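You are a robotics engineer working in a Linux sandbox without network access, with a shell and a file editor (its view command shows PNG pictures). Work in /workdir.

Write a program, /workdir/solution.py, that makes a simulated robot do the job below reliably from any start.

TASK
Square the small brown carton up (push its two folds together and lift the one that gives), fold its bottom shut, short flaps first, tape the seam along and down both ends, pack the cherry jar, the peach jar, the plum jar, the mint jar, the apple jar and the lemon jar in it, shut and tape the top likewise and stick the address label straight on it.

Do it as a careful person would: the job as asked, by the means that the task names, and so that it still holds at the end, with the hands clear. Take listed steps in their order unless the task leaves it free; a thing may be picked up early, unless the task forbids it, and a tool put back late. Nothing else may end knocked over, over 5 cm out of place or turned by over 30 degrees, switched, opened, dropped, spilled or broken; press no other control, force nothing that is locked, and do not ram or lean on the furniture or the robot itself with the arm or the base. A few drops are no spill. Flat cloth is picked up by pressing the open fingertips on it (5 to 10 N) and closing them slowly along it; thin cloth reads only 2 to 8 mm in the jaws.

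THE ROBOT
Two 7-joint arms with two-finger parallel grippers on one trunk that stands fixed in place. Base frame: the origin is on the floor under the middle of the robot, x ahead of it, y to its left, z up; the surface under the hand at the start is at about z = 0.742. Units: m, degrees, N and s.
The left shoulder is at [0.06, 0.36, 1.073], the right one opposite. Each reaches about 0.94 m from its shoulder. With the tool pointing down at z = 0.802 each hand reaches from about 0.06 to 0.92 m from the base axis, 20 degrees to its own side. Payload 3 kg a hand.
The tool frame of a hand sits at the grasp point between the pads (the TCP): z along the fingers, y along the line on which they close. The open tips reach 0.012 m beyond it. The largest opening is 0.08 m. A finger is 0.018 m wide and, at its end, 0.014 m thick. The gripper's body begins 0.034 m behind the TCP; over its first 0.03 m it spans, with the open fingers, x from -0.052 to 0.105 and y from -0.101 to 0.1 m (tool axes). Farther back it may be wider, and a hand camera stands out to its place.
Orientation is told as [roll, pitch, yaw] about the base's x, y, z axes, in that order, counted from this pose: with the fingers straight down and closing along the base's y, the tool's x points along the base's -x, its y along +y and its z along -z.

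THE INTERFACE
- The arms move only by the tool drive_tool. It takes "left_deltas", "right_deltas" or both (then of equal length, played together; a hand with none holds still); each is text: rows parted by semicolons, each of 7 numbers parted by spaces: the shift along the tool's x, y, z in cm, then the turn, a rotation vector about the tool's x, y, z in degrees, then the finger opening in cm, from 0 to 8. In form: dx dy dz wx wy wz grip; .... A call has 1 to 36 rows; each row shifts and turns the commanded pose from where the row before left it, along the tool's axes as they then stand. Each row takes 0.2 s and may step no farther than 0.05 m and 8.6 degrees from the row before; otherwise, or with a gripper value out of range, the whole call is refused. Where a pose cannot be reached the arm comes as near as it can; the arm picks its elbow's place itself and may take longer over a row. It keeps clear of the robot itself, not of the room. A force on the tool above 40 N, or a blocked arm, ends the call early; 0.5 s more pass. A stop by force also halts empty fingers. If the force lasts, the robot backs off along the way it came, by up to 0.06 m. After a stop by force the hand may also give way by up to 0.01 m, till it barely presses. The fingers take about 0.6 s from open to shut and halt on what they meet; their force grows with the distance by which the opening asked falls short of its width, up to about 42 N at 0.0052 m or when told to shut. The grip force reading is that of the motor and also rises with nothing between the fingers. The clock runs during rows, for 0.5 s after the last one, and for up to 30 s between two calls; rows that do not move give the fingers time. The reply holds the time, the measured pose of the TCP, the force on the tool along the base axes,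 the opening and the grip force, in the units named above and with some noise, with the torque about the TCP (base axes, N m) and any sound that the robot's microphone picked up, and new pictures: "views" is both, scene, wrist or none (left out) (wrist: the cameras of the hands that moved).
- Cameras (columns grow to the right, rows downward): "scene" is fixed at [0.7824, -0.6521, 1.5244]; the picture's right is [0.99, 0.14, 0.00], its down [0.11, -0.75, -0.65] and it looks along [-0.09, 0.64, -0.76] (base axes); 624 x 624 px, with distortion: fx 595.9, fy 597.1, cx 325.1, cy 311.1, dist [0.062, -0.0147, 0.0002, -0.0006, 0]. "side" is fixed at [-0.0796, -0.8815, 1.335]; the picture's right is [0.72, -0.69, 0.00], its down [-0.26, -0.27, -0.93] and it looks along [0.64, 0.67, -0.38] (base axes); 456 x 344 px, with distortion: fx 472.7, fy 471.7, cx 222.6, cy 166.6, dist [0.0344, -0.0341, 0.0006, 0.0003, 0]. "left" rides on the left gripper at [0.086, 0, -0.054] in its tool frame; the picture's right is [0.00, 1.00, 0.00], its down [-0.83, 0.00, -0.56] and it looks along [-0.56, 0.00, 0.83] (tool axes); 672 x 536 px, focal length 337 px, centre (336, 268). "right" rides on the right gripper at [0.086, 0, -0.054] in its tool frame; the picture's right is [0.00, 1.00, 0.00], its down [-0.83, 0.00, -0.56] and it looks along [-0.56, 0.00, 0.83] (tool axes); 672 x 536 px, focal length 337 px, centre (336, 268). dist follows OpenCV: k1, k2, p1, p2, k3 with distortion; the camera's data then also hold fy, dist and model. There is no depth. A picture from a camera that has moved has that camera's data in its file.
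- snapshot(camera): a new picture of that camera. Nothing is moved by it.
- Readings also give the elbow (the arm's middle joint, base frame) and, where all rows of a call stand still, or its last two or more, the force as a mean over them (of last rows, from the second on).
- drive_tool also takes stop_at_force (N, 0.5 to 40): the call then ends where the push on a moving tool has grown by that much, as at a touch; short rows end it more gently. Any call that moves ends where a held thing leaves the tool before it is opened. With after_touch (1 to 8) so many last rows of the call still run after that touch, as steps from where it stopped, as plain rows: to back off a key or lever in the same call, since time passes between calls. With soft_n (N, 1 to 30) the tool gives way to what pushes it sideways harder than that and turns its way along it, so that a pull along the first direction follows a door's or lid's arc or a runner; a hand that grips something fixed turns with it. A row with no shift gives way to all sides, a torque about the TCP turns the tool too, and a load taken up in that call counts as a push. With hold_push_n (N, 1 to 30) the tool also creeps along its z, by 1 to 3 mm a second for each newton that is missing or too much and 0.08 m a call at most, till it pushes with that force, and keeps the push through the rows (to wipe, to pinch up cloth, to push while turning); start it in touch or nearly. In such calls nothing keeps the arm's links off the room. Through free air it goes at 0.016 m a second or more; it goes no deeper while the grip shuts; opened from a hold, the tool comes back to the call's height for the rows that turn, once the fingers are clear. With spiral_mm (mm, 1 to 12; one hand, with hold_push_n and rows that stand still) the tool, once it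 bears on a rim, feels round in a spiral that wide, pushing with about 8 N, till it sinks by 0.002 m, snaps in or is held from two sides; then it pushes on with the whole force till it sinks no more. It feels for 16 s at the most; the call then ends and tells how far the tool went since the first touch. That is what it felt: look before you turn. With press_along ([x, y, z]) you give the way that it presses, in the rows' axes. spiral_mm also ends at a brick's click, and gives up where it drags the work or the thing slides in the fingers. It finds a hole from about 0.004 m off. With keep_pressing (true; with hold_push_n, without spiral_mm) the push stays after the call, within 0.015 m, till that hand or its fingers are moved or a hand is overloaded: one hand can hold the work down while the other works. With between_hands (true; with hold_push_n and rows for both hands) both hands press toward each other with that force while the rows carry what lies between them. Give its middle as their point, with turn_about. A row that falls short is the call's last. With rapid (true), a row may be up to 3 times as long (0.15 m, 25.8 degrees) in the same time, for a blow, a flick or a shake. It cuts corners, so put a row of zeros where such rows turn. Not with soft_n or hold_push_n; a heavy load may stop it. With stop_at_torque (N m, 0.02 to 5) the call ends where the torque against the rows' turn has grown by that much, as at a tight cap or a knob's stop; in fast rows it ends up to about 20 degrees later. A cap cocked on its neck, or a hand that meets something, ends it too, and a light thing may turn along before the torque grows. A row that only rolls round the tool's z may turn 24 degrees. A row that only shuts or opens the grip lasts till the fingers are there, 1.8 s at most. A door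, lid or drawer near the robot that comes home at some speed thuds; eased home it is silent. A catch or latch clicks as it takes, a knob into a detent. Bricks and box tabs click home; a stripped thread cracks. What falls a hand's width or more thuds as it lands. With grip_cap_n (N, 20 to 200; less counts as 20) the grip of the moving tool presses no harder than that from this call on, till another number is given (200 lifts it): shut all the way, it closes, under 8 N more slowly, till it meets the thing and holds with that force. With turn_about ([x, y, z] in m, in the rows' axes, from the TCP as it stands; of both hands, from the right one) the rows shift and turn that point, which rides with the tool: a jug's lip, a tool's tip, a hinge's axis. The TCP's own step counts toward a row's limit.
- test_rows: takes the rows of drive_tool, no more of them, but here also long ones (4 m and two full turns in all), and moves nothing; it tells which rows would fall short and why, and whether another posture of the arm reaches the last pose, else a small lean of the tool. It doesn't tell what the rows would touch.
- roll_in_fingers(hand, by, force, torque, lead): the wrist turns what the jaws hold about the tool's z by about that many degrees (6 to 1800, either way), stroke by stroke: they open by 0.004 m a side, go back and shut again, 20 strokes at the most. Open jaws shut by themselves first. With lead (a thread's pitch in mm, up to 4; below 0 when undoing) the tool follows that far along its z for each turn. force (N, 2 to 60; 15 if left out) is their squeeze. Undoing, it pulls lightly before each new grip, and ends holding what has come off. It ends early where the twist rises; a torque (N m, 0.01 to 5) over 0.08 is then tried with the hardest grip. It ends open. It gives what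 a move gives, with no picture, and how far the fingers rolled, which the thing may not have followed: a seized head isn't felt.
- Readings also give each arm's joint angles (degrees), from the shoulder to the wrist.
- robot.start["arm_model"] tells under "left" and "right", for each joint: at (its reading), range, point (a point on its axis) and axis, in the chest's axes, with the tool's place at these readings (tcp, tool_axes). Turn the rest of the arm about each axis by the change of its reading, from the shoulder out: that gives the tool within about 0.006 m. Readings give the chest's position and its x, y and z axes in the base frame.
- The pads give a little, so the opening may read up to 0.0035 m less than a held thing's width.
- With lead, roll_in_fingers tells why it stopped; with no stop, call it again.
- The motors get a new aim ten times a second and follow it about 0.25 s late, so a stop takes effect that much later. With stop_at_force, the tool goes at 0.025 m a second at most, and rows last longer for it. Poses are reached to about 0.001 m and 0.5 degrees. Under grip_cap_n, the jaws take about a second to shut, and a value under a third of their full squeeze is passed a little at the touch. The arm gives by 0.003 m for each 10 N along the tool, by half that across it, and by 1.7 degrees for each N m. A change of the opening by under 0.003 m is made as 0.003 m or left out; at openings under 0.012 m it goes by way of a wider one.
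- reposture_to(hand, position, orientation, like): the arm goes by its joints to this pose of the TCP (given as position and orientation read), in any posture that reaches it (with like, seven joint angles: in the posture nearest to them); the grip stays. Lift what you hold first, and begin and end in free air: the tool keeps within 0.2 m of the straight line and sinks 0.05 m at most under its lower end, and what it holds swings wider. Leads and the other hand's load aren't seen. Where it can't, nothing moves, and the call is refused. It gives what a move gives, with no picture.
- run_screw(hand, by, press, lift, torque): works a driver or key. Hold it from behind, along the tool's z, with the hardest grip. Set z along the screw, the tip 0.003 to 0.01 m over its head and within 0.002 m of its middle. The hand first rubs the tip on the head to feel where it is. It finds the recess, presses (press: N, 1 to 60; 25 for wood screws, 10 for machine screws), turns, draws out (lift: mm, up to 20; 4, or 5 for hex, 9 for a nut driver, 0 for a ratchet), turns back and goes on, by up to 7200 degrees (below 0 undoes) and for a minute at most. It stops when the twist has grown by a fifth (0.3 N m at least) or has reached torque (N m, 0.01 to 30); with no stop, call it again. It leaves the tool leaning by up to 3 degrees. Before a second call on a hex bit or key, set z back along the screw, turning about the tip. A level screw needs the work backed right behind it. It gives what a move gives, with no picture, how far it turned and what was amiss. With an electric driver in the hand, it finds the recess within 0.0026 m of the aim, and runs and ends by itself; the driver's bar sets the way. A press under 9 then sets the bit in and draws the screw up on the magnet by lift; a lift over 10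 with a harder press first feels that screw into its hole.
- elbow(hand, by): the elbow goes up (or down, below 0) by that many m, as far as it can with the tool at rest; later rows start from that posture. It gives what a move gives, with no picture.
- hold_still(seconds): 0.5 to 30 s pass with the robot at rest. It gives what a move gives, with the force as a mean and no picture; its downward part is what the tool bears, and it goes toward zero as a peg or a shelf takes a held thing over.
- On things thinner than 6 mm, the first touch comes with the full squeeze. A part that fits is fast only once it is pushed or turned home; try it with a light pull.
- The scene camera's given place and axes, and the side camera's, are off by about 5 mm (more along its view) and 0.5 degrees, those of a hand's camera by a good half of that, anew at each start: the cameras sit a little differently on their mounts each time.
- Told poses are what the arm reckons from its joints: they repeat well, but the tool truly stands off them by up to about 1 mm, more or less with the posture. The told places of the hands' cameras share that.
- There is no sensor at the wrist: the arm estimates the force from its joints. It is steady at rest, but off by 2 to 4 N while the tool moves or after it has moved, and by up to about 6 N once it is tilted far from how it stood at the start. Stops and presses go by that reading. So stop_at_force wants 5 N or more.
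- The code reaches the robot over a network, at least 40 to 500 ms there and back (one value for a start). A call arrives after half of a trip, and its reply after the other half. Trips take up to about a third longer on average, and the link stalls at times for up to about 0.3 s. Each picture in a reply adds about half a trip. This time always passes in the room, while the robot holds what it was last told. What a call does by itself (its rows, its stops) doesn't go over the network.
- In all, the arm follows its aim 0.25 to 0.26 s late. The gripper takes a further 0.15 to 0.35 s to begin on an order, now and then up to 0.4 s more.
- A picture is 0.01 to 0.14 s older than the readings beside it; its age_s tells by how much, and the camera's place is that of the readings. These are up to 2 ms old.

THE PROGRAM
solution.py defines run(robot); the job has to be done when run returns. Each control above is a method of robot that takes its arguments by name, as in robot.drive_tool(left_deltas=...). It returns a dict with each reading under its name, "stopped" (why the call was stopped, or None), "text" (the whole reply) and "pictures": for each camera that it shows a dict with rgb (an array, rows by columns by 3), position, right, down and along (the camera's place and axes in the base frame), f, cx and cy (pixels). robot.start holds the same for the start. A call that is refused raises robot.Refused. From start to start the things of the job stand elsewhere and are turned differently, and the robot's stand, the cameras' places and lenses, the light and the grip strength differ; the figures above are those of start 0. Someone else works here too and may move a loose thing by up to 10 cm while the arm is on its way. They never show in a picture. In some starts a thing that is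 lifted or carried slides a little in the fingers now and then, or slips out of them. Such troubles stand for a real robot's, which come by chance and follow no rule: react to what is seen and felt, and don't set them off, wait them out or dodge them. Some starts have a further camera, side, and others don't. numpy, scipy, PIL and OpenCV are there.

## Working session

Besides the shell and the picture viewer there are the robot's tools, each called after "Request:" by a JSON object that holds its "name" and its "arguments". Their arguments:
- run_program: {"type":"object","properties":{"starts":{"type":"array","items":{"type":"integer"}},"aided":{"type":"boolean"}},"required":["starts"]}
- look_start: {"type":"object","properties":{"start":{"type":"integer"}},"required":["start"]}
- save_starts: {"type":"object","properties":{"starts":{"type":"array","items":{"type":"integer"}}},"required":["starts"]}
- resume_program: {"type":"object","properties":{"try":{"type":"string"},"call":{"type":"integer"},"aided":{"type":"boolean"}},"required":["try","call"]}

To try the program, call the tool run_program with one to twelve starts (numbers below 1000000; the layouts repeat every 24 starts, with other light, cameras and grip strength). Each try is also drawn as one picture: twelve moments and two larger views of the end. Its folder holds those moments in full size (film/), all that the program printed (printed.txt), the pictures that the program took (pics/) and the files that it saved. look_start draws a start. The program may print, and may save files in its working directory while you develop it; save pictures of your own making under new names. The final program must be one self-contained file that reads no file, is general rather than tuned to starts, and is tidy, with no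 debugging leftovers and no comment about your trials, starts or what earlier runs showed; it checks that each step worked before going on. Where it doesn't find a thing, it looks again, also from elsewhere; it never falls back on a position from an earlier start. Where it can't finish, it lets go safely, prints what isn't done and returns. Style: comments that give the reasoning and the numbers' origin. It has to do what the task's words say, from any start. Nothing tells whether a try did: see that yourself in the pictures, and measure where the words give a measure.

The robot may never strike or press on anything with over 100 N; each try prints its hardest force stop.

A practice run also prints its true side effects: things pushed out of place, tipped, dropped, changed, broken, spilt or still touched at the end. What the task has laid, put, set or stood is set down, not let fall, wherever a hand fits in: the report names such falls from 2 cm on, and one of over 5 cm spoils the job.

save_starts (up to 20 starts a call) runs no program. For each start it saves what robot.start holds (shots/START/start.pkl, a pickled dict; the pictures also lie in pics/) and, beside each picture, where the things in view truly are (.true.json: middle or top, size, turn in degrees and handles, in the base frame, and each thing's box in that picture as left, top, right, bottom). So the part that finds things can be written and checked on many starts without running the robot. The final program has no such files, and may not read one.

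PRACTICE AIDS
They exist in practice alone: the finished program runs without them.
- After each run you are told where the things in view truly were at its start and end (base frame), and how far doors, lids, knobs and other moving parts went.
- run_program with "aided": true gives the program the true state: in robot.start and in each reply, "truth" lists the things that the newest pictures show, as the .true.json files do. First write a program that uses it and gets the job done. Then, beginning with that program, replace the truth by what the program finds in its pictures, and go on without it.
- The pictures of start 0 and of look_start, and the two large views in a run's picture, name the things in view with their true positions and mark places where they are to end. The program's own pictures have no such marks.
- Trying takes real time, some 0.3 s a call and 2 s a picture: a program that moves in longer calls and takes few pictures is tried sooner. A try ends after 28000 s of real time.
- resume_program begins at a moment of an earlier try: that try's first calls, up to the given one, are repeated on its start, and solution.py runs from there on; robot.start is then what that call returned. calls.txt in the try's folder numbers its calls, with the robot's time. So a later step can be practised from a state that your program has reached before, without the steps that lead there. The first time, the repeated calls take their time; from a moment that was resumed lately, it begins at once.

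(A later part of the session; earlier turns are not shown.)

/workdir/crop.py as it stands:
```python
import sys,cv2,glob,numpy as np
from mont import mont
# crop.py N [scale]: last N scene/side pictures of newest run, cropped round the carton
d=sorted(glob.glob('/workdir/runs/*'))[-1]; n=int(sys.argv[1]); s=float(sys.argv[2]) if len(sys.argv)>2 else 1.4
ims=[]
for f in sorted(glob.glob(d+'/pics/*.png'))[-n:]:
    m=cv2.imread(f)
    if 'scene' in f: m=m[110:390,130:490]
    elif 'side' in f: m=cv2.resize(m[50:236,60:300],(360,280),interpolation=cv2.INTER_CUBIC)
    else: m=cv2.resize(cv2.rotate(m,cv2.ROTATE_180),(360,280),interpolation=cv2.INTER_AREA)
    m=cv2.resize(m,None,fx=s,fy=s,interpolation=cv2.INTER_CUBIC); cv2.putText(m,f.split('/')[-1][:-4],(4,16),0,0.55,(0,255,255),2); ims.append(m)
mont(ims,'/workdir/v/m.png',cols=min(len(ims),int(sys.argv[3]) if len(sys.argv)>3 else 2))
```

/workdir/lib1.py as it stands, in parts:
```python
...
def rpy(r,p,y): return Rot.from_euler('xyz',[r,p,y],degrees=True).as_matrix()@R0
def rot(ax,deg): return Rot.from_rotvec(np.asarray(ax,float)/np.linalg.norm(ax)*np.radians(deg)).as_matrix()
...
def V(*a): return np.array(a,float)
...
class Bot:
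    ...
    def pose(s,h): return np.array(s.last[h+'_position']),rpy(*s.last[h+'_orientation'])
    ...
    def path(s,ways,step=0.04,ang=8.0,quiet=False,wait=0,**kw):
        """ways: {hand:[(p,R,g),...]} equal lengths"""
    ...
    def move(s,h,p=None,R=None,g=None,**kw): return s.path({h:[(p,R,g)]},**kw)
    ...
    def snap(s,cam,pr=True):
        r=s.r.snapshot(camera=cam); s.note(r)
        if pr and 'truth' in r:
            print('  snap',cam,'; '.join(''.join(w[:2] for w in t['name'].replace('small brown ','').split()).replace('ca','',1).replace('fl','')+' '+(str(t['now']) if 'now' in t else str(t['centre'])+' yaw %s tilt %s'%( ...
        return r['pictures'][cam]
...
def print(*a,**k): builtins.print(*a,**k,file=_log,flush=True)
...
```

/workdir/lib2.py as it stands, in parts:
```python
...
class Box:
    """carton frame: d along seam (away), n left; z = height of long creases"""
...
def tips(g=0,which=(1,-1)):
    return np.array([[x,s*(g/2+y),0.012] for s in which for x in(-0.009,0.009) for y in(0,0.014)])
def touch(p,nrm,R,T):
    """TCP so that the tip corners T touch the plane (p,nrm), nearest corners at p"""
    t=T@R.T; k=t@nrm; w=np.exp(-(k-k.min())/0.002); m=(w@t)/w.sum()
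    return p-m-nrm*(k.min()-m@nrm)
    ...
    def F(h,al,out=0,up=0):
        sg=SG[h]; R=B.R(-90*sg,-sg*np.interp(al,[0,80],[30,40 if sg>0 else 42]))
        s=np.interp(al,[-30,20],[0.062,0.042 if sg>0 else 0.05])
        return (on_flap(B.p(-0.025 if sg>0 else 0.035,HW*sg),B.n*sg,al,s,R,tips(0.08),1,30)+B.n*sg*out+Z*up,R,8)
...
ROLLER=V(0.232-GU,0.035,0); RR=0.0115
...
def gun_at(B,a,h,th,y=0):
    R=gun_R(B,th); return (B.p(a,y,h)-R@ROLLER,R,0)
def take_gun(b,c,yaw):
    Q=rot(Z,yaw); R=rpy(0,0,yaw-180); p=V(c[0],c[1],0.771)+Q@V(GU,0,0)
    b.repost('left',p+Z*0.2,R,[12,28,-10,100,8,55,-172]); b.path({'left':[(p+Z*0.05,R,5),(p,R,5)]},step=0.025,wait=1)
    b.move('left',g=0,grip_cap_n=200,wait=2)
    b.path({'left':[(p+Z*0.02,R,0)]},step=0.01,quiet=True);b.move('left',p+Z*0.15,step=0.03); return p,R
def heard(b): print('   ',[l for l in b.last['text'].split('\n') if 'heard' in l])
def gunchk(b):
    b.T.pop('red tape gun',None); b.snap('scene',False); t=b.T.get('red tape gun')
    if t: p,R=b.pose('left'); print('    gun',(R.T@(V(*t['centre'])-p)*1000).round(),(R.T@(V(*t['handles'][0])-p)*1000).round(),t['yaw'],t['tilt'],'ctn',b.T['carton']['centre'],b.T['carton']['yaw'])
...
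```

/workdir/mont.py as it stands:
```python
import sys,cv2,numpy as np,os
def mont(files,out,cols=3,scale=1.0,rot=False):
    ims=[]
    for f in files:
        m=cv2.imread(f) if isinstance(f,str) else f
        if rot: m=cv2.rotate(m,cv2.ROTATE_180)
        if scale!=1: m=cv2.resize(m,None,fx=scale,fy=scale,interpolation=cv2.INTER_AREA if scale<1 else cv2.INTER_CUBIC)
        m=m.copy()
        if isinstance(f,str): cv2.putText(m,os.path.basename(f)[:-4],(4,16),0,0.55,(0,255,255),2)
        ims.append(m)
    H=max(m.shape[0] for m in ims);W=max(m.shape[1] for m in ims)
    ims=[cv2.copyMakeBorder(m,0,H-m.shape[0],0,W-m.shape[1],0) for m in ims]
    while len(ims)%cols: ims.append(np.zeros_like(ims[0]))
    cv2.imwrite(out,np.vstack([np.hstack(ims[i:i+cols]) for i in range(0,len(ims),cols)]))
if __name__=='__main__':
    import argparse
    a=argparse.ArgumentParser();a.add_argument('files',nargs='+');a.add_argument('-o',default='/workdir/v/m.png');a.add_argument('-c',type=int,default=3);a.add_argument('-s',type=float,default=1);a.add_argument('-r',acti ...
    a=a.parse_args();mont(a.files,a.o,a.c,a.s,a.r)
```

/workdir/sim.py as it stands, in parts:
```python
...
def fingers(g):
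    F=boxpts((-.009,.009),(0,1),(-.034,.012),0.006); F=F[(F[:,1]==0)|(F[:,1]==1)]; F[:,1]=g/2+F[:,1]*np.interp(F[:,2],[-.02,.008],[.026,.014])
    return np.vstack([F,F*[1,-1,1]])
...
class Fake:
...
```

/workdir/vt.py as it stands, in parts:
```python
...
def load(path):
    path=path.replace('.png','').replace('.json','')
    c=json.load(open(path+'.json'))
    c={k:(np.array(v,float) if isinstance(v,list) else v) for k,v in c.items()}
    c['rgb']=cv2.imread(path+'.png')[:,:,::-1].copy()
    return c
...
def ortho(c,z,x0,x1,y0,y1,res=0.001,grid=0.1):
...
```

Request:
{"name": "resume_program", "arguments": {"try": "045_start0", "call": 265, "aided": true}}

```text
start 0: the program ran to its end; ended at 652 s after 74 calls; force stops 0; side effects: gift carton back top is still touched; gift carton front top is still touched; picture: runs/046_start0/film.png
truly, at the start (base frame, m): small brown carton middle [0.71, 0.045, 0.744], turned -90.0 degrees; cherry jar middle [0.645, 0.215, 0.77], turned -105.0 degrees; small brown carton inside top [0.67, 0.045, 0.82], turned -90.0 degrees; peach jar middle [0.736, 0.18, 0.77], turned -87.0 degrees; plum jar middle [0.809, 0.215, 0.77], turned -91.0 degrees; mint jar middle [0.636, -0.4, 0.77], turned -87.0 degrees; apple jar middle [0.667, -0.257, 0.77], turned -166.0 degrees; lemon jar middle [0.897, -0.303, 0.77], turned -11.0 degrees; address label middle [0.76, -0.395, 0.817], turned -90.0 degrees; small brown carton left bottom flap middle [0.63, 0.075, 0.75], turned to 0.0 degrees (shut 90.0, open 0.0); small brown carton front bottom flap middle [0.626, 0.045, 0.744], turned to 0.0 degrees (shut 90.0, open 0.0); small brown carton right bottom flap middle [0.63, -0.135, 0.746], turned to -0.0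 degrees (shut 90.0, open 0.0); small brown carton back bottom flap middle [0.626, -0.105, 0.753], turned to 0.0 degrees (shut 90.0, open 0.0); small brown carton left wall middle [0.71, 0.075, 0.75], turned to 2.0 degrees (shut 90.0, open 0.0); label feeder middle [0.786, -0.395, 0.779], turned -90.0 degrees; small brown carton right wall middle [0.71, -0.135, 0.746], turned to 2.0 degrees (shut 90.0, open 0.0)
truly, at the end (base frame, m): small brown carton middle [0.67, -0.049, 0.789], turned -158.0 degrees; cherry jar middle [0.652, -0.004, 0.773], turned -93.0 degrees; small brown carton inside top [0.641, 0.021, 0.75], turned -158.0 degrees; peach jar middle [0.631, 0.046, 0.773], turned -105.0 degrees; plum jar middle [0.669, 0.086, 0.777], turned -71.0 degrees; mint jar middle [0.694, 0.026, 0.777], turned -64.0 degrees; apple jar middle [0.612, -0.045, 0.777], turned -34.0 degrees; lemon jar middle [0.586, 0.014, 0.777], turned 121.0 degrees; address label middle [0.76, -0.395, 0.817], turned -90.0 degrees; small brown carton front top flap middle [0.655, -0.014, 0.835], turned to 90.3 degrees (shut 90.0, open 0.0); small brown carton back top flap middle [0.627, 0.058, 0.835], turned to 90.3 degrees (shut 90.0, open 0.0); small brown carton left top flap middle [0.705, 0.048, 0.831], turned to 90.0 degrees (shut 90.0, open 0.0); small brown carton right top flap middle [0.578, -0.005, 0.831], turned to 90.0 degrees (shut 90.0, open 0.0); small brown carton back wall middle [0.613, 0.093, 0.789], turned to 89.5 degrees (shut 90.0, open 0.0); small brown carton left wall middle [0.74, 0.063, 0.789], turned to 90.5 degrees (shut 90.0, open 0.0); small brown carton left bottom flap middle [0.705, 0.048, 0.747], turned to 89.7 degrees (shut 90.0, open 0.0)
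truly, parts that move: small brown carton left bottom flap turns from 90 (shut) to 0 (open) degrees: 0 at the start, 0 to 89.9 on the way, 89.7 at the end; small brown carton front bottom flap turns from 90 (shut) to 0 (open) degrees: 0 at the start, 0 to 90.2 on the way, 90.1 at the end; small brown carton right bottom flap turns from 90 (shut) to 0 (open) degrees: -0 at the start, -0 to 89.9 on the way, 89.8 at the end; small brown carton back bottom flap turns from 90 (shut) to 0 (open) degrees: 0 at the start, 0 to 90.2 on the way, 90 at the end; small brown carton left wall turns from 90 (shut) to 0 (open) degrees: 2 at the start, 2 to 90.5 on the way, 90.5 at the end; small brown carton right wall turns from 90 (shut) to 0 (open) degrees: 2 at the start, 2 to 90.5 on the way, 90.5 at the end; small brown carton back top flap turns from 90 (shut) to 0 (open) degrees: -0.1 at the start, -150.4 to 90.3 on the way, 90.3 at the end; small brown carton left top flap turns from 90 (shut) to 0 (open) degrees: -0.6 at the start, -0.6 to 102.4 on the way, 90 at the end
```

```bash
cd /workdir; W=200 ./lg | grep -v "^   r .* 0.04[45]" | tail -42; ./rp 2; python3 crop.py 12 1.0 4
```

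```text
  RP r [0.6001, -0.3499, 1.0501] [0.1, -0.1, 0.0] F [-1.9, -2.2, -2.4] T [0.24, -0.1, 0.0] g 0.0 4.6 [7, 0, -6, 122, 0, 58, 1]  
   r [0.8961, -0.3039, 0.7874] [-0.1, -15.0, 0.0] F [-1.7, -0.2, -3.1] T [-0.02, -0.18, 0.05] g 0.0694 0.0 [4, 73, 0, 47, -2, 45, 5]  
   r [0.6191, -0.3006, 0.7879] [-0.1, -15.0, 0.0] F [-0.6, -0.2, -1.7] T [-0.03, -0.11, 0.04] g 0.0701 0.1 [9, 30, -3, 132, -5, 3, 12]  
   r [0.6191, -0.3, 0.9] [-0.1, -14.9, 0.0] F [-1.1, 0.3, -2.6] T [-0.08, -0.21, -0.04] g 0.0701 0.0 [8, 13, -2, 135, -4, 17, 10]  
   r [0.6862, 0.0195, 0.8067] [0.0, -5.0, 18.1] F [-0.5, -2.9, -1.4] T [0.3, -0.04, -0.08] g 0.0539 0.0 [26, 50, 6, 84, -9, 41, 18]  
     che [0.644, -0.006, 0.774] t0 pea [0.627, 0.045, 0.774] t0 plu [0.668, 0.082, 0.777] t0 min [0.688, 0.02, 0.777] t0 [0.658, -0.053, 0.789] -162.0
     che [0.644, -0.006, 0.774] t0 pea [0.627, 0.045, 0.774] t0 plu [0.668, 0.082, 0.777] t0 min [0.688, 0.02, 0.777] t0 [0.658, -0.053, 0.789] -162.0
   r [0.5911, -0.011, 0.8094] [0.3, -5.1, -161.9] F [0.9, 0.9, 1.0] T [-0.16, 0.14, 0.02] g 0.0546 0.0 [8, 42, 28, 102, -24, 47, -150]  
     che [0.644, -0.006, 0.774] t0 pea [0.627, 0.045, 0.774] t0 plu [0.668, 0.082, 0.777] t0 min [0.688, 0.02, 0.777] t0 app [0.59, -0.011, 0.777] t0 [0.658, -0.053, 0.789] -162.0
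   r [0.5769, 0.0312, 0.8069] [0.2, -5.1, -161.9] F [-1.5, 1.5, -0.3] T [-0.19, -0.03, -0.04] g 0.0 32.3 [12, 45, 28, 98, -25, 48, -147]  
   r [0.5897, -0.0083, 0.8074] [0.3, -5.1, -161.9] F [-0.9, 0.0, -1.0] T [-0.1, -0.04, -0.06] g 0.0 32.1 [8, 43, 28, 102, -25, 47, -150]  
     che [0.644, -0.006, 0.774] t0 pea [0.627, 0.045, 0.774] t0 plu [0.668, 0.082, 0.777] t0 min [0.688, 0.02, 0.777] t0 app [0.6, -0.043, 0.777] t0 [0.658, -0.053, 0.789] -162.0
     che [0.644, -0.006, 0.774] t0 pea [0.627, 0.045, 0.774] t0 plu [0.668, 0.082, 0.777] t0 min [0.688, 0.02, 0.777] t0 app [0.6, -0.043, 0.777] t0 [0.658, -0.053, 0.789] -162.0
   r [0.5815, 0.0172, 0.8098] [0.2, -5.1, -161.8] F [-1.1, 1.1, -0.5] T [-0.25, -0.06, -0.08] g 0.0546 0.0 [12, 43, 27, 100, -23, 48, -149]  
     che [0.644, -0.006, 0.774] t0 pea [0.627, 0.045, 0.774] t0 plu [0.668, 0.082, 0.777] t0 min [0.688, 0.02, 0.777] t0 app [0.601, -0.044, 0.777] t0 lem [0.579, 0.016, 0.777] t0 [0.658, -0.053, 0.78
     che [0.644, -0.006, 0.774] t0 pea [0.627, 0.045, 0.774] t0 plu [0.668, 0.082, 0.777] t0 min [0.688, 0.02, 0.777] t0 app [0.601, -0.044, 0.777] t0 lem [0.579, 0.016, 0.777] t0 [0.658, -0.053, 0.78
  RP r [0.4999, -0.0996, 1.0501] [10.1, -20.1, 17.9] F [-2.0, -1.5, -1.8] T [0.14, -0.22, -0.05] g 0.0546 0.1 [10, -14, 21, 143, 21, 29, -6]  
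  RP l [0.7205, 0.1201, 1.0502] [18.0, -0.1, -161.9] F [0.2, 0.3, 0.7] T [0.11, 0.16, 0.1] g 0.0 33.0 [-11, 26, 33, 94, 1, 53, -144]  
   l [0.7687, 0.0727, 0.8971] [18.0, 0.1, -161.9] F [0.8, 1.3, 0.3] T [0.04, 0.25, 0.04] g 0.0 32.3 [-1, 48, 27, 82, -8, 43, -140]  
   r [0.4955, -0.029, 0.8953] [9.9, -19.9, 17.9] F [-0.9, -2.4, -1.0] T [0.15, -0.06, -0.03] g 0.0 32.9 [15, 13, 20, 142, -6, 4, 20]  
   l [0.6814, 0.052, 0.8368] [12.2, 0.3, -162.0] F [2.2, 1.4, 5.5] T [0.1, 0.02, 0.05] g 0.0 32.4 [3, 42, 24, 100, -13, 33, -132]  
   r [0.5854, -0.0143, 0.8368] [8.1, -20.1, 18.2] F [-0.9, 3.5, 3.0] T [0.08, -0.05, -0.01] g 0.0 33.1 [21, 30, 10, 124, -12, 5, 21]  
  snap scene  [0.665, -0.051, 0.789] yaw -159.0 tilt 90; rito 105.4; leto 102.4; riwa 90.5; lewa 90.5; ribo 89.8; lebo 89.8; bawa 89.5
   l [0.7222, 0.0458, 0.9917] [15.7, 0.0, -162.0] F [0.3, 1.3, 0.2] T [-0.08, 0.1, 0.13] g 0.0 32.8 [-2, 35, 31, 89, -7, 50, -135]  
   r [0.543, -0.0074, 0.9876] [9.0, -19.7, 18.2] F [-3.6, -0.1, -2.3] T [0.01, -0.41, -0.14] g 0.0 32.8 [14, 8, 22, 131, 0, 21, 15]  
  snap scene  [0.665, -0.051, 0.789] yaw -159.0 tilt 90; rito 58.7; leto 57.0; riwa 90.5; lewa 90.5; frto -82.6; bato -83.9; bawa 89.5
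   l [0.5537, 0.2037, 0.9847] [0.1, -30.3, -72.0] F [0.5, 1.3, -0.1] T [0.0, -0.02, 0.08] g 0.08 0.1 [-19, -3, 32, 139, 49, 37, -97]  
   r [0.6569, -0.0484, 0.9482] [0.2, -10.0, 108.3] F [-1.8, 0.0, -2.6] T [-0.1, -0.24, -0.06] g 0.08 0.1 [-1, 32, 31, 98, -7, 53, -78]  
   r [0.6565, -0.0487, 0.8494] [-0.9, -9.8, 108.3] F [-8.7, -5.5, 11.7] T [0.19, -0.51, -0.07] g 0.079 0.1 [2, 41, 27, 100, -12, 42, -77]  
  snap scene  [0.67, -0.049, 0.789] yaw -158.0 tilt 90; frto -88.8; rito 86.9; leto 85.9; frbo 90.1; riwa 90.5; ribo 89.8; lebo 89.8
   l [0.5538, 0.1885, 0.8356] [0.2, -30.3, -72.2] F [0.7, 1.8, 0.8] T [0.01, 0.18, 0.03] g 0.08 0.1 [-16, 22, 35, 137, 59, 14, -114]  
   l [0.6005, 0.0465, 0.8514] [0.1, -40.0, -72.1] F [1.1, 6.1, 18.9] T [-0.07, 0.49, -0.03] g 0.08 0.1 [-12, 36, 44, 122, 59, 7, -109]  
  snap scene  [0.67, -0.05, 0.789] yaw -158.0 tilt 90; bato 90.3; frto -94.1; rito 90.0; bawa 89.5; leto 90.0; riwa 90.5; frbo 90.1
   r [0.7244, -0.1464, 0.8349] [-0.1, -30.0, 108.4] F [-1.2, -1.0, -2.2] T [0.12, -0.05, -0.24] g 0.08 0.0 [-16, 53, 35, 88, 3, 51, -102]  
   r [0.6766, 0.0027, 0.8514] [0.0, -42.1, 108.2] F [-2.1, -3.7, 6.8] T [0.21, -0.09, -0.09] g 0.0797 0.1 [-11, 56, 43, 89, 10, 45, -99]  
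  snap scene  [0.67, -0.05, 0.789] yaw -158.0 tilt 90; frto 90.3; bato 90.3; leto 90.0; rito 90.0; bawa 89.5; lewa 90.5; riwa 90.5
   r [0.6608, 0.0264, 0.8511] [0.0, -42.5, 141.2] F [-6.4, -6.2, 19.2] T [0.02, 0.37, -0.16] g 0.08 0.0 [0, 68, 42, 60, -1, 79, -114]  
  snap scene  [0.67, -0.05, 0.789] yaw -158.0 tilt 90; bato 90.3; frto 90.3; leto 90.0; rito 90.0; bawa 89.5; lewa 90.5; riwa 90.5
   l [0.5635, 0.1595, 0.9301] [0.2, -40.0, -72.2] F [-1.6, 0.7, -0.1] T [0.07, -0.05, 0.17] g 0.08 0.0 [-32, 12, 50, 137, 66, 25, -114]  
  snap scene  [0.67, -0.05, 0.789] yaw -158.0 tilt 90; frto 90.3; bato 90.3; leto 90.0; rito 90.0; bawa 89.5; lewa 90.5; lebo 89.7
   l [0.563, 0.1593, 0.9304] [0.2, -40.0, -72.2] F [-1.0, 1.1, -0.5] T [0.03, 0.04, 0.13] g 0.08 0.0 [-32, 12, 50, 137, 66, 25, -114]  
   r [0.6609, 0.0264, 0.8511] [0.0, -42.5, 141.2] F [-7.2, -6.5, 19.7] T [0.04, 0.39, -0.17] g 0.08 0.0 [0, 68, 42, 60, -1, 79, -114]  
338 651.0 s snapshot;339 652.1 s hold_still;
```

View /workdir/v/m.png

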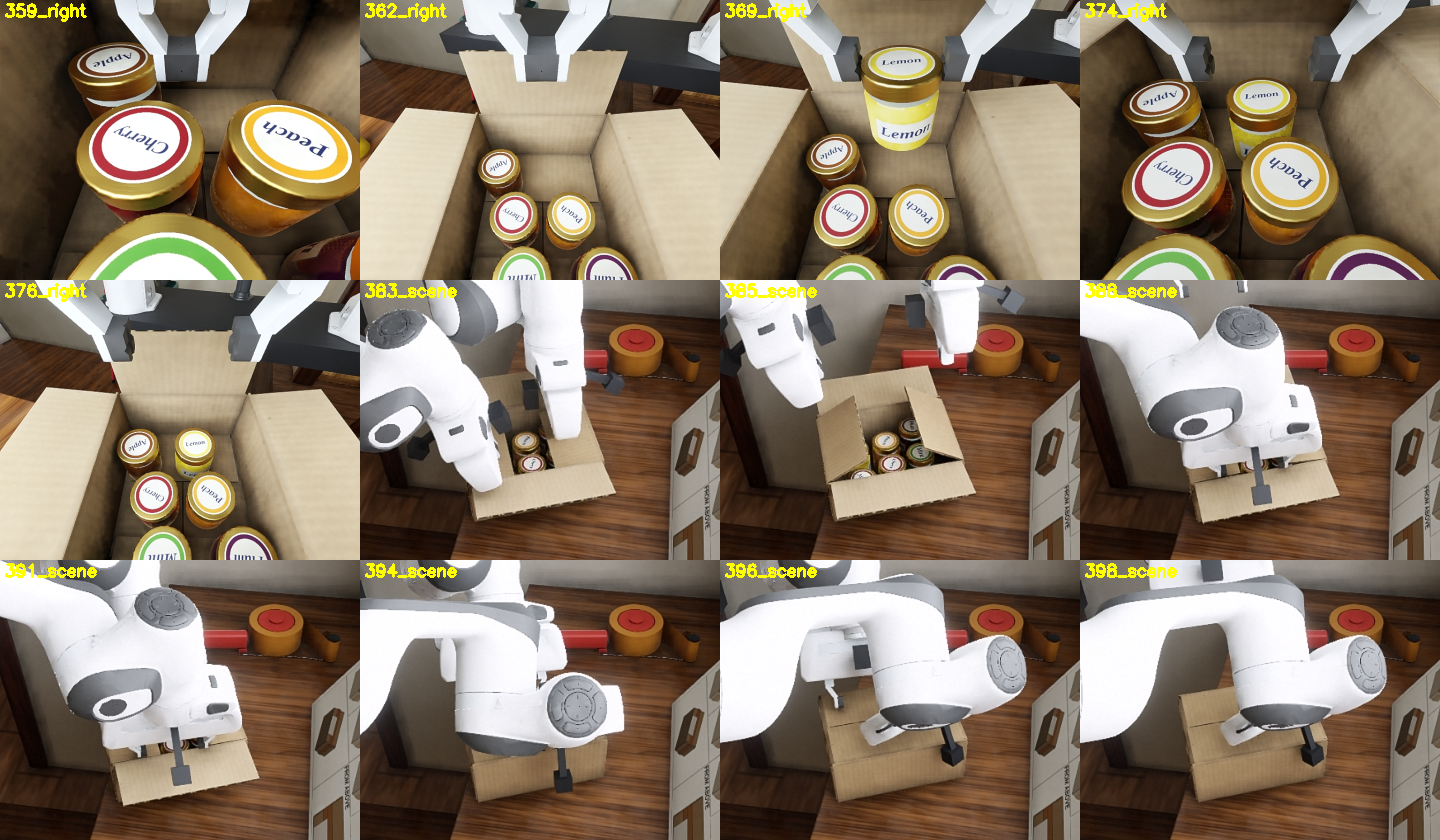

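```bash
cd /workdir
cat > /tmp/t.py <<'E'
import sys; sys.path.insert(0,'/workdir')
from lib2 import *
import sim
from builtins import print
P=np.vstack([sim.BODY,sim.fingers(0.022),sim.GUN]); nb=len(P)-len(sim.GUN)
for psi in(10,18,26,35):
  for z in(0.9085,0.8345):
    B=Box((0.62,0.0),psi,z); o='psi %d z %.3f:'%(psi,z)
    for a,h,th in((.095,.008,138),(.126,.004,138),(.116,-.045,138),(.116,-.055,138),(.117,-.055,130),(.135,-.055,130)):
        p,R,_=gun_at(B,a,h,th); W=P@R.T+p; m=W[:,0]-0.632*(np.minimum(W[:,2],1.003)-0.742); m[W[:,2]>1.02]=0; k=m.argmax()
        o+='  %.3f(y%.2f z%.2f %s) g%.3f'%(m[k],W[k,1],W[k,2],'H' if k<nb else 'G',m[nb:].max())
    print(o,'zmin %.3f'%W[:,2].min())
E
python3 /tmp/t.py; python3 - <<'E'
import sys; sys.path.insert(0,'/workdir')
from vt import *; from mont import mont
ims=[]
for s in range(24):
    c=load(f'/workdir/shots/{s}/pics/000_scene'); m=ortho(c,0.742,0.5,1.05,-0.45,0.6,0.0025); cv2.putText(m,str(s),(4,210),0,0.7,(0,0,255),2); ims.append(m)
mont(ims,'/workdir/v/m.png',cols=4)
E
```

```text
psi 10 z 0.908:  0.733(y0.08 z1.00 H) g0.639  0.766(y0.09 z1.00 H) g0.672  0.787(y0.09 z0.95 H) g0.703  0.794(y0.09 z0.94 H) g0.715  0.764(y0.09 z0.97 H) g0.692  0.782(y0.09 z0.97 H) g0.710 zmin 0.837
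psi 10 z 0.835:  0.780(y0.08 z0.93 H) g0.707  0.813(y0.09 z0.93 H) g0.744  0.834(y0.09 z0.88 H) g0.770  0.840(y0.09 z0.87 H) g0.777  0.811(y0.09 z0.89 H) g0.740  0.829(y0.09 z0.89 H) g0.758 zmin 0.763
psi 18 z 0.908:  0.719(y0.12 z1.00 H) g0.638  0.751(y0.13 z1.00 H) g0.670  0.772(y0.13 z0.95 H) g0.697  0.779(y0.13 z0.94 H) g0.709  0.750(y0.12 z0.97 H) g0.690  0.767(y0.13 z0.97 H) g0.707 zmin 0.837
psi 18 z 0.835:  0.766(y0.12 z0.93 H) g0.701  0.798(y0.13 z0.93 H) g0.736  0.819(y0.13 z0.88 H) g0.762  0.825(y0.13 z0.87 H) g0.769  0.797(y0.12 z0.89 H) g0.737  0.814(y0.13 z0.89 H) g0.754 zmin 0.763
psi 26 z 0.908:  0.700(y0.16 z1.00 H) g0.634  0.730(y0.17 z1.00 H) g0.665  0.752(y0.17 z0.95 H) g0.687  0.758(y0.17 z0.94 H) g0.698  0.730(y0.16 z0.97 H) g0.685  0.746(y0.17 z0.97 H) g0.702 zmin 0.837
psi 26 z 0.835:  0.746(y0.16 z0.93 H) g0.690  0.777(y0.17 z0.93 H) g0.723  0.798(y0.17 z0.88 H) g0.748  0.805(y0.17 z0.87 H) g0.754  0.777(y0.16 z0.89 H) g0.732  0.793(y0.17 z0.89 H) g0.748 zmin 0.763
psi 35 z 0.908:  0.672(y0.19 z1.00 H) g0.626  0.700(y0.21 z1.00 H) g0.654  0.722(y0.21 z0.95 H) g0.677  0.729(y0.21 z0.94 H) g0.683  0.702(y0.20 z0.97 H) g0.676  0.716(y0.21 z0.97 H) g0.691 zmin 0.837
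psi 35 z 0.835:  0.719(y0.19 z0.93 H) g0.673  0.746(y0.21 z0.93 H) g0.703  0.769(y0.21 z0.88 H) g0.725  0.776(y0.21 z0.87 H) g0.731  0.748(y0.20 z0.89 H) g0.723  0.763(y0.21 z0.89 H) g0.738 zmin 0.763
```

View /workdir/v/m.png

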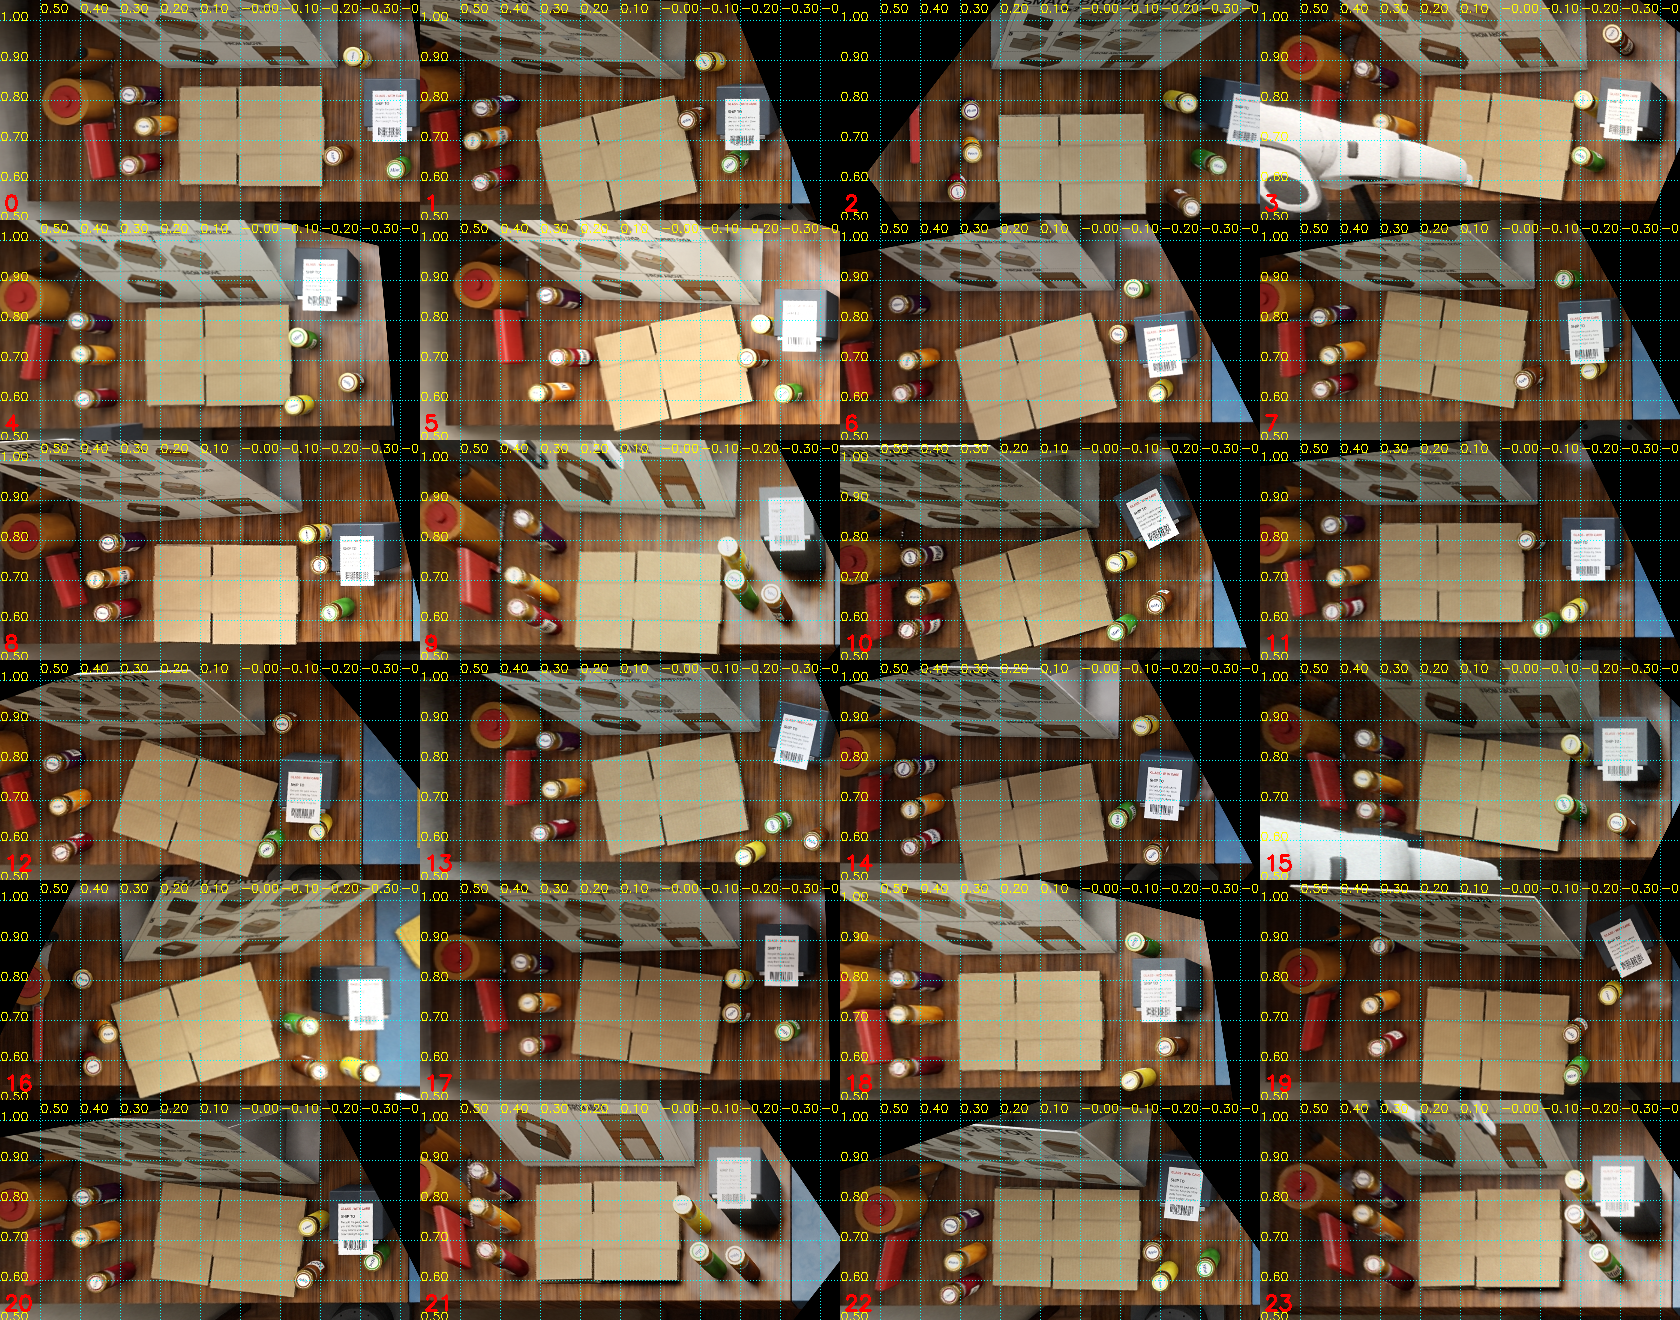

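```bash
cd /workdir
W=170; sed -n 1,60p runs/040_start0/log.txt | cut -c1-170 | head -50; cat runs/040_start0/solution.py
```

```text
   r [0.6721, 0.011, 0.9251] [-0.2, -41.4, 149.8] F [7.9, 4.3, 22.0] T [-0.52, 0.07, -0.13] g 0.0797 0.0 [9, 65, 30, 45, 8, 97, -122]  
   r [0.6713, 0.0114, 0.9253] [-0.3, -41.6, 149.9] F [9.0, 6.6, 22.1] T [-0.52, 0.24, 0.04] g 0.0797 0.1 [4, 69, 44, 45, -5, 97, -118]  
  RP l [0.7229, 0.3211, 0.9709] [0.0, 0.2, -171.6] F [-0.4, 0.4, 0.5] T [-0.04, -0.01, 0.22] g 0.0797 0.0 [14, 26, -12, 98, 7, 56, -172]  
   l [0.7221, 0.3206, 0.7707] [0.0, -0.1, -171.2] F [-0.3, 1.8, -1.1] T [0.01, 0.0, 0.12] g 0.0499 0.0 [11, 46, -8, 98, 10, 37, -174]  
   l [0.7221, 0.321, 0.7711] [0.0, -0.1, -171.2] F [0.0, 1.5, 0.0] T [0.03, 0.38, 0.17] g 0.022 42.3 [11, 45, -8, 98, 10, 37, -174]  
   l [0.7218, 0.3209, 0.9202] [-0.1, -0.4, -171.2] F [-1.0, 0.3, -3.9] T [0.01, 0.21, 0.14] g 0.022 41.9 [13, 30, -11, 100, 7, 51, -172]  
    gun [ 42. -17.  -1.] [-51.   0.  -0.] 9.0 0 ctn [0.687, -0.07, 0.863] 29.0
   l [0.4688, -0.0073, 1.1515] [58.2, -89.9, -120.9] F [2.1, 1.8, -3.1] T [0.27, 0.19, -0.14] g 0.022 42.0 [27, -17, 10, 145, 141, 46, -148]  
    gun [ 42. -17.   0.] [-51.   0.  -0.] 80.0 90 ctn [0.687, -0.07, 0.863] 29.0
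   l [0.4971, -0.0828, 1.0367] [-28.4, -89.8, -34.2] F [4.2, 1.8, -3.2] T [0.09, 0.15, -0.5] g 0.022 41.3 [27, 7, 13, 135, 152, 55, -165]  
   l [0.5151, -0.0726, 1.0366] [-78.0, -89.2, 15.4] F [0.0, 0.7, -3.3] T [-0.21, 0.41, -0.23] g 0.022 41.9 [26, 8, 12, 134, 149, 55, -162]  
    []
    gun [ 42. -18.   0.] [-51.   0.  -0.] -173.0 90 ctn [0.687, -0.07, 0.863] 29.0
   l [0.516, -0.0732, 1.0829] [-87.8, -89.1, 25.2] F [0.5, 0.4, -5.1] T [-0.28, 0.35, -0.04] g 0.022 41.6 [26, 3, 12, 133, 148, 50, -158]  
    []
   l [0.5594, -0.0505, 1.1088] [-90.1, -79.8, 27.6] F [1.3, 0.6, 3.6] T [0.01, 0.06, -0.16] g 0.022 42.1 [23, 4, 10, 128, 141, 49, -142]  
    ['heard: rip']
    gun [ 42. -18.  -0.] [-52.  -1.   0.] -153.0 90 ctn [0.687, -0.07, 0.863] 29.0
   l [0.5784, -0.0403, 1.1089] [-90.4, -79.5, 27.9] F [0.0, 1.3, 4.9] T [-0.19, 0.33, -0.25] g 0.022 42.4 [22, 5, 10, 127, 138, 50, -140]  
    ['heard: rip']
    gun [ 42. -18.  -0.] [-52.   0.   0.] -153.0 90 ctn [0.687, -0.07, 0.863] 29.0
   r [0.6791, -0.0669, 0.9254] [0.0, -37.7, 117.0] F [-8.9, -4.3, 31.3] T [0.06, 0.38, -0.08] g 0.08 0.5 [-21, 50, 49, 90, 2, 59, -100]  
   l [0.8306, 0.091, 1.0663] [-90.0, -40.8, 27.6] F [1.4, 0.3, 2.5] T [-0.44, 0.8, -0.3] g 0.022 41.7 [11, 39, 0, 85, 114, 59, -81]  
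    ['heard: rip, rip, rip, rip']
    gun [ 42. -18.  -0.] [-51.  -0.  -0.] -153.0 90 ctn [0.688, -0.071, 0.863] 29.0
   l [0.8518, 0.1036, 1.0404] [-89.8, -43.4, 27.4] F [10.3, 4.4, -1.1] T [0.74, -0.73, -0.4] g 0.0223 41.7 [10, 44, -1, 79, 113, 60, -83]  
    ['heard: rip, rip']
   l [0.851, 0.1027, 1.0215] [-89.7, -43.4, 27.3] F [7.6, 5.4, -1.4] T [0.67, -0.57, -0.17] g 0.0223 41.4 [10, 46, -1, 79, 114, 61, -84]  
    ['heard: rip']
   l [0.8502, 0.1027, 1.0015] [-89.7, -43.5, 27.4] F [8.9, 5.0, -0.6] T [0.84, -0.64, -0.16] g 0.0223 42.1 [10, 48, 0, 79, 114, 61, -86]  
    []
    gun [ 43. -16.   0.] [-52.  -1.   1.] -153.0 90 ctn [0.688, -0.071, 0.863] 29.0
   l [0.8414, 0.0976, 1.008] [-89.6, -47.3, 27.5] F [9.1, 5.3, -3.0] T [0.66, -0.53, -0.13] g 0.0223 41.7 [10, 45, 0, 82, 115, 61, -91]  
    ['heard: snap']
   l [0.8116, 0.0809, 1.1272] [-90.0, -64.7, 27.3] F [3.3, 3.2, -2.5] T [0.26, 0.13, -0.23] g 0.022 42.3 [14, 31, -2, 89, 113, 58, -101]  
    []
   l [0.6157, 0.0918, 1.1706] [-97.6, -89.5, 35.2] F [3.2, 1.1, -2.4] T [0.29, 0.23, -0.33] g 0.022 42.0 [16, -3, 0, 130, 119, 57, -135]  
    []
    gun [ 43. -18.   0.] [-50.  -1.   1.] -170.0 90 ctn [0.688, -0.071, 0.863] 29.0
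   l [0.7209, 0.3207, 0.7712] [-0.1, -0.2, -171.3] F [-0.8, -0.3, -3.2] T [0.1, 0.16, 0.04] g 0.022 42.1 [12, 46, -10, 98, 11, 37, -175]  
   r [0.7604, -0.0816, 1.0214] [0.2, 0.3, 149.9] F [-1.5, 2.2, -0.5] T [-0.31, -0.14, 0.0] g 0.08 0.0 [-1, 48, 39, 62, -29, 78, -116]  
  snap right  [0.688, -0.071, 0.863] yaw 29.0 tilt 90; frbo 90.3; ribo 90.0; babo 90.3; riwa 90.5; lebo 90.0; frto 1.8
  snap scene  [0.688, -0.071, 0.863] yaw 29.0 tilt 90; frbo 90.3; ribo 90.0; babo 90.3; riwa 90.5; lebo 90.0; frto 1.8
  snap side  [0.688, -0.071, 0.863] yaw 29.0 tilt 90; frbo 90.3; ribo 90.0; babo 90.3; riwa 90.5; lebo 90.0; frto 1.8
import sys; sys.path.insert(0,'/workdir')
from lib2 import *
def run(robot,fake=False):
    b=Bot(robot); B=Box((0.647,-0.004),27.3,0.9085)
    p,R=b.cmd['right']; piv=p+R@V(0.009,0,0.012); Q=rot(R[:,1],9)
    if (Q@R)[2,2]<R[2,2]: Q=Q.T
    b.path({'right':[(piv+Q@(p-piv)-Z*0.004,Q@R,8)]},ang=3,wait=2); b.last=robot.elbow(hand='right',by=-0.015); b.show(['right'])
    pg,Rg=take_gun(b,(0.673,0.3135),8.6)
    if fake: robot.extra=sim.GUN
    hp,R=tape(b,B)
    b.path({'left':[(V(0.65,0.27,1.08),rot(Y,30)@Rg,0),(pg+Z*0.1,Rg,0)]},quiet=True)
    b.path({'left':[(pg+Z*0.02,Rg,0),(pg,Rg,0)]},step=0.015,wait=2); b.move('left',g=5,wait=2,quiet=True); b.move('left',pg+Z*0.15,quiet=True)
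    b.path({'right':[(hp+Z*0.09,R,8),(V(0.76,-0.08,1.03),rpy(0,0,150),8)]}); b.snap('right'); b.snap('scene'); b.snap('side')
if __name__=='__main__':
    import sim
    run(sim.Fake(q={'left':[-19,-3,43,139,70,28,-98],'right':[8,56,29,59,5,86,-123]}),True)
```

```bash
cd /workdir; cat >> lib2.py <<'E'
def wrench(b,h): return V(*b.last[h+'_wrist_force']),V(*b.last[h+'_torque'])
def tape2(b,B,tail=0.05,fake=False):
    def feel(pose,vals,dirn,need,tag):
        base=None
        for v in vals:
            b.path({'left':[pose(v)]},step=0.004,wait=2,quiet=True); F,T=wrench(b,'left'); p,R=b.pose('left'); r=R@ROLLER
            arm=np.cross(r,dirn)@B.n; f=F@dirn; t=T@B.n/arm
            if base is None: base=(f,t)
            lag=(p+r-(b.cmd['left'][0]+b.cmd['left'][1]@ROLLER))@dirn
            print('   feel',tag,'%.4f'%v,'f %.1f t %.1f lag %.1f'%(f-base[0],t-base[1],lag*1000),b.last['left_opening'])
            if (t-base[1] if abs(arm)>0.1 else f-base[0])>need: break
        return v
    gunchk(b)
    b.path({'left':[(V(0.62,0.27,1.1),rot(Y,35)@b.cmd['left'][1],0),gun_at(B,-0.125,0.06,90,0.08)]}); gunchk(b)
    b.path({'left':[gun_at(B,-0.138,0.03,90),gun_at(B,-0.138,-tail,90)]})
    a=feel(lambda a:gun_at(B,a,-tail,90),np.arange(-0.13,-0.105,0.002),-B.d,3.3,'near'); da=a+0.113
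    if fake: a=-.113; da=0
    b.path({'left':[gun_at(B,a,-0.008,90)]},step=0.008,wait=2); heard(b)
    b.path({'left':[gun_at(B,da+x,h,t) for x,h,t in((-.115,.004,92),(-.113,.012,94),(-.107,.017,96),(-.099,.017,98),(-.097,.016,100))]},step=0.008,wait=2); heard(b); gunchk(b)
    h0=feel(lambda h:gun_at(B,da-.097,h,100),np.arange(0.016,0.006,-0.001),Z,6,'top'); dh=0 if fake else h0-0.0105
    b.path({'left':[gun_at(B,-.075,.0105+dh,100)]},step=0.008,wait=2); heard(b); gunchk(b)
    R=B.R(90,38); hp=touch(B.p(0.0,-0.068,0.0015),Z,R,tips(0.08))
    p,R0=b.cmd['right']
    b.path({'right':[(p+V(0,0,.02),R0,8),(hp+Z*0.025,R,8),(hp,R,8),(hp-Z*0.005,R,8)]},step=0.02,wait=2)
    b.path({'left':[gun_at(B,.0,.0105+dh,104),gun_at(B,.05,.0095+dh,115),gun_at(B,.095,.008+dh,138)]},step=0.012,ang=5,wait=2); heard(b); gunchk(b)
    b.path({'left':[gun_at(B,.108,.009,138),gun_at(B,.12,.01,138),gun_at(B,.126,.004,138),gun_at(B,.126,-.008,138),gun_at(B,.125,-.014,138)]},step=0.005,wait=2); heard(b)
    a=feel(lambda a:gun_at(B,a,-0.014,138),np.arange(0.125,0.11,-0.0015),B.d,5,'far')
    if fake: a=.116
    b.path({'left':[gun_at(B,a,-tail,138)]},step=0.007,wait=2); heard(b)
    gunchk(b)
    for th,x in ((134,0),(130,.001),(126,.003),(122,.005),(118,.006),(114,.007)):
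        b.path({'left':[gun_at(B,a+x,-tail,th)]},ang=2,wait=2); heard(b)
        if 'snap' in b.last['text']: break
    b.path({'left':[gun_at(B,.133,-tail,th),gun_at(B,.135,0.04,115)]},step=0.02); heard(b)
    b.path({'left':[gun_at(B,.05,0.08,90,0.1)]}); heard(b); gunchk(b)
    return hp,R
E
cat > solution.py <<'E'
import sys; sys.path.insert(0,'/workdir')
from lib2 import *
def run(robot,fake=False):
    b=Bot(robot); B=Box((0.6415,0.0218),22,0.8345)
    if not fake: b.cmd['right']=(b.cmd['right'][0]-Z*0.005,b.cmd['right'][1])
    b.move('left',V(0.56,0.25,1.05),rpy(0,0,-100))
    pg,Rg=take_gun(b,(0.672,0.3132),8.7)
    if fake: robot.extra=sim.GUN
    hp,R=tape2(b,B,fake=fake)
    b.path({'left':[(V(0.65,0.27,1.08),rot(Y,30)@Rg,0),(pg+Z*0.1,Rg,0)]},quiet=True)
    b.path({'left':[(pg+Z*0.02,Rg,0),(pg,Rg,0)]},step=0.015,wait=2); b.move('left',g=5,wait=2,quiet=True); b.move('left',pg+Z*0.15,quiet=True)
    b.path({'right':[(hp+Z*0.09,R,8),(V(0.76,-0.08,1.0),rpy(0,0,150),8)]}); b.snap('right'); 
    b.path({'right':[(V(0.6,-0.15,1.0),rpy(0,0,70),8),(V(0.5,-0.1,0.95),rpy(0,0,20),8)]}); b.snap('right'); b.move('right',V(0.55,-0.35,1.05),rpy(0,0,0)); b.snap('scene'); b.snap('side')
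if __name__=='__main__':
    import sim, lib2; lib2.gunchk=lambda b:0
    run(sim.Fake(q={'left':[-32, 12, 50, 137, 66, 25, -114],'right':[0, 68, 42, 60, -1, 79, -114]}),True)
E
python3 solution.py | awk '{k=$2" "int($4/8)" "$7; if(k!=p||/FAIL/)print; p=k}'
```

```text
  1 l arms 147 wall 64 l[-33,-7,44,127,5,58,-92]
  2 l REPOST arms 166 wall 61 l[13,26,-11,98,6,56,-171]
  3 l arms 125 wall 93 lz 62 l[11,45,-8,99,9,37,-174]
  6 l arms 125 wall 95 l[13,30,-10,100,7,51,-172]
  7 l arms 106 wall 70 l[24,-12,3,153,132,62,-151]
  8 l arms 78 wall 90 l[27,13,7,141,143,68,-166]
  9 l arms 84 wall 142 l[27,13,6,141,142,68,-166]
 10 l arms 82 wall 143 l[27,14,6,141,142,68,-165]
 11 l arms 81 wall 143 l[27,14,6,140,142,68,-165]
 12 l arms 79 wall 143 l[27,14,6,140,141,68,-165]
 13 l arms 77 wall 143 l[26,14,6,140,141,68,-165]
 15 l arms 74 wall 144 l[26,14,6,139,141,68,-165]
 16 l arms 73 wall 144 l[26,14,6,139,140,68,-165]
 17 l arms 71 wall 144 l[26,15,6,139,140,68,-165]
 18 l arms 70 wall 144 l[26,15,5,139,140,68,-164]
 20 l arms 67 wall 144 l[26,15,5,138,139,68,-164]
 22 l arms 56 wall 130 l[26,8,6,140,139,64,-161]
 23 l arms 37 wall 123 l[24,9,4,134,133,62,-145]
 26 l arms 37 wall 123 l[24,9,4,134,133,63,-145]
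 31 l arms 36 wall 125 l[24,10,4,134,133,63,-145]
 34 l arms 24 wall 124 l[23,11,3,132,131,63,-144]
 35 r arms 19 wall 124 rz 77 r[-14,53,42,94,8,47,-102]
 36 l arms 23 wall 109 l[11,48,-3,80,112,68,-84]
 37 l arms 35 wall 106 l[10,56,-4,71,111,69,-81]
 38 l arms 55 wall 106 l[10,56,-4,71,111,69,-81]
 39 l arms 54 wall 107 l[10,55,-4,71,111,69,-81]
 40 l arms 53 wall 107 l[10,55,-4,72,111,69,-82]
 42 l arms 51 wall 107 l[10,54,-4,73,111,69,-82]
 44 l arms 48 wall 107 l[10,54,-4,74,111,69,-83]
 45 l arms 47 wall 108 l[10,54,-4,74,111,69,-83]
 46 l arms 46 wall 108 l[10,53,-4,74,111,69,-83]
 47 l arms 45 wall 108 l[10,53,-4,75,112,69,-83]
 48 l arms 45 wall 108 l[10,58,-4,71,112,69,-85]
 49 l arms 45 wall 108 l[10,55,-4,75,113,69,-90]
 50 l arms 44 wall 110 l[11,53,-4,78,113,69,-95]
 51 l arms 44 wall 112 l[11,51,-4,81,114,69,-99]
 52 l arms 43 wall 113 l[12,49,-4,84,114,69,-104]
 53 l arms 43 wall 115 l[12,46,-4,87,115,69,-109]
 54 l arms 41 wall 117 l[13,45,-4,90,115,69,-114]
 55 l arms 43 wall 113 l[13,38,-5,88,112,67,-105]
 56 l arms 64 wall 79 l[15,4,-5,131,114,69,-140]
 57 l arms 142 wall 72 l[16,35,-14,101,11,46,-175]
 58 l arms 215 wall 107 lz 62 l[14,46,-11,99,13,37,-176]
 60 l arms 228 wall 104 l[17,30,-15,100,9,51,-174]
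 61 r arms 205 wall 104 r[2,47,33,65,-25,75,-118]
 62 r arms 210 wall 104 r[2,4,29,134,-3,43,13]
 63 r arms 256 wall 104 r[-13,-9,14,131,2,57,-1]
```

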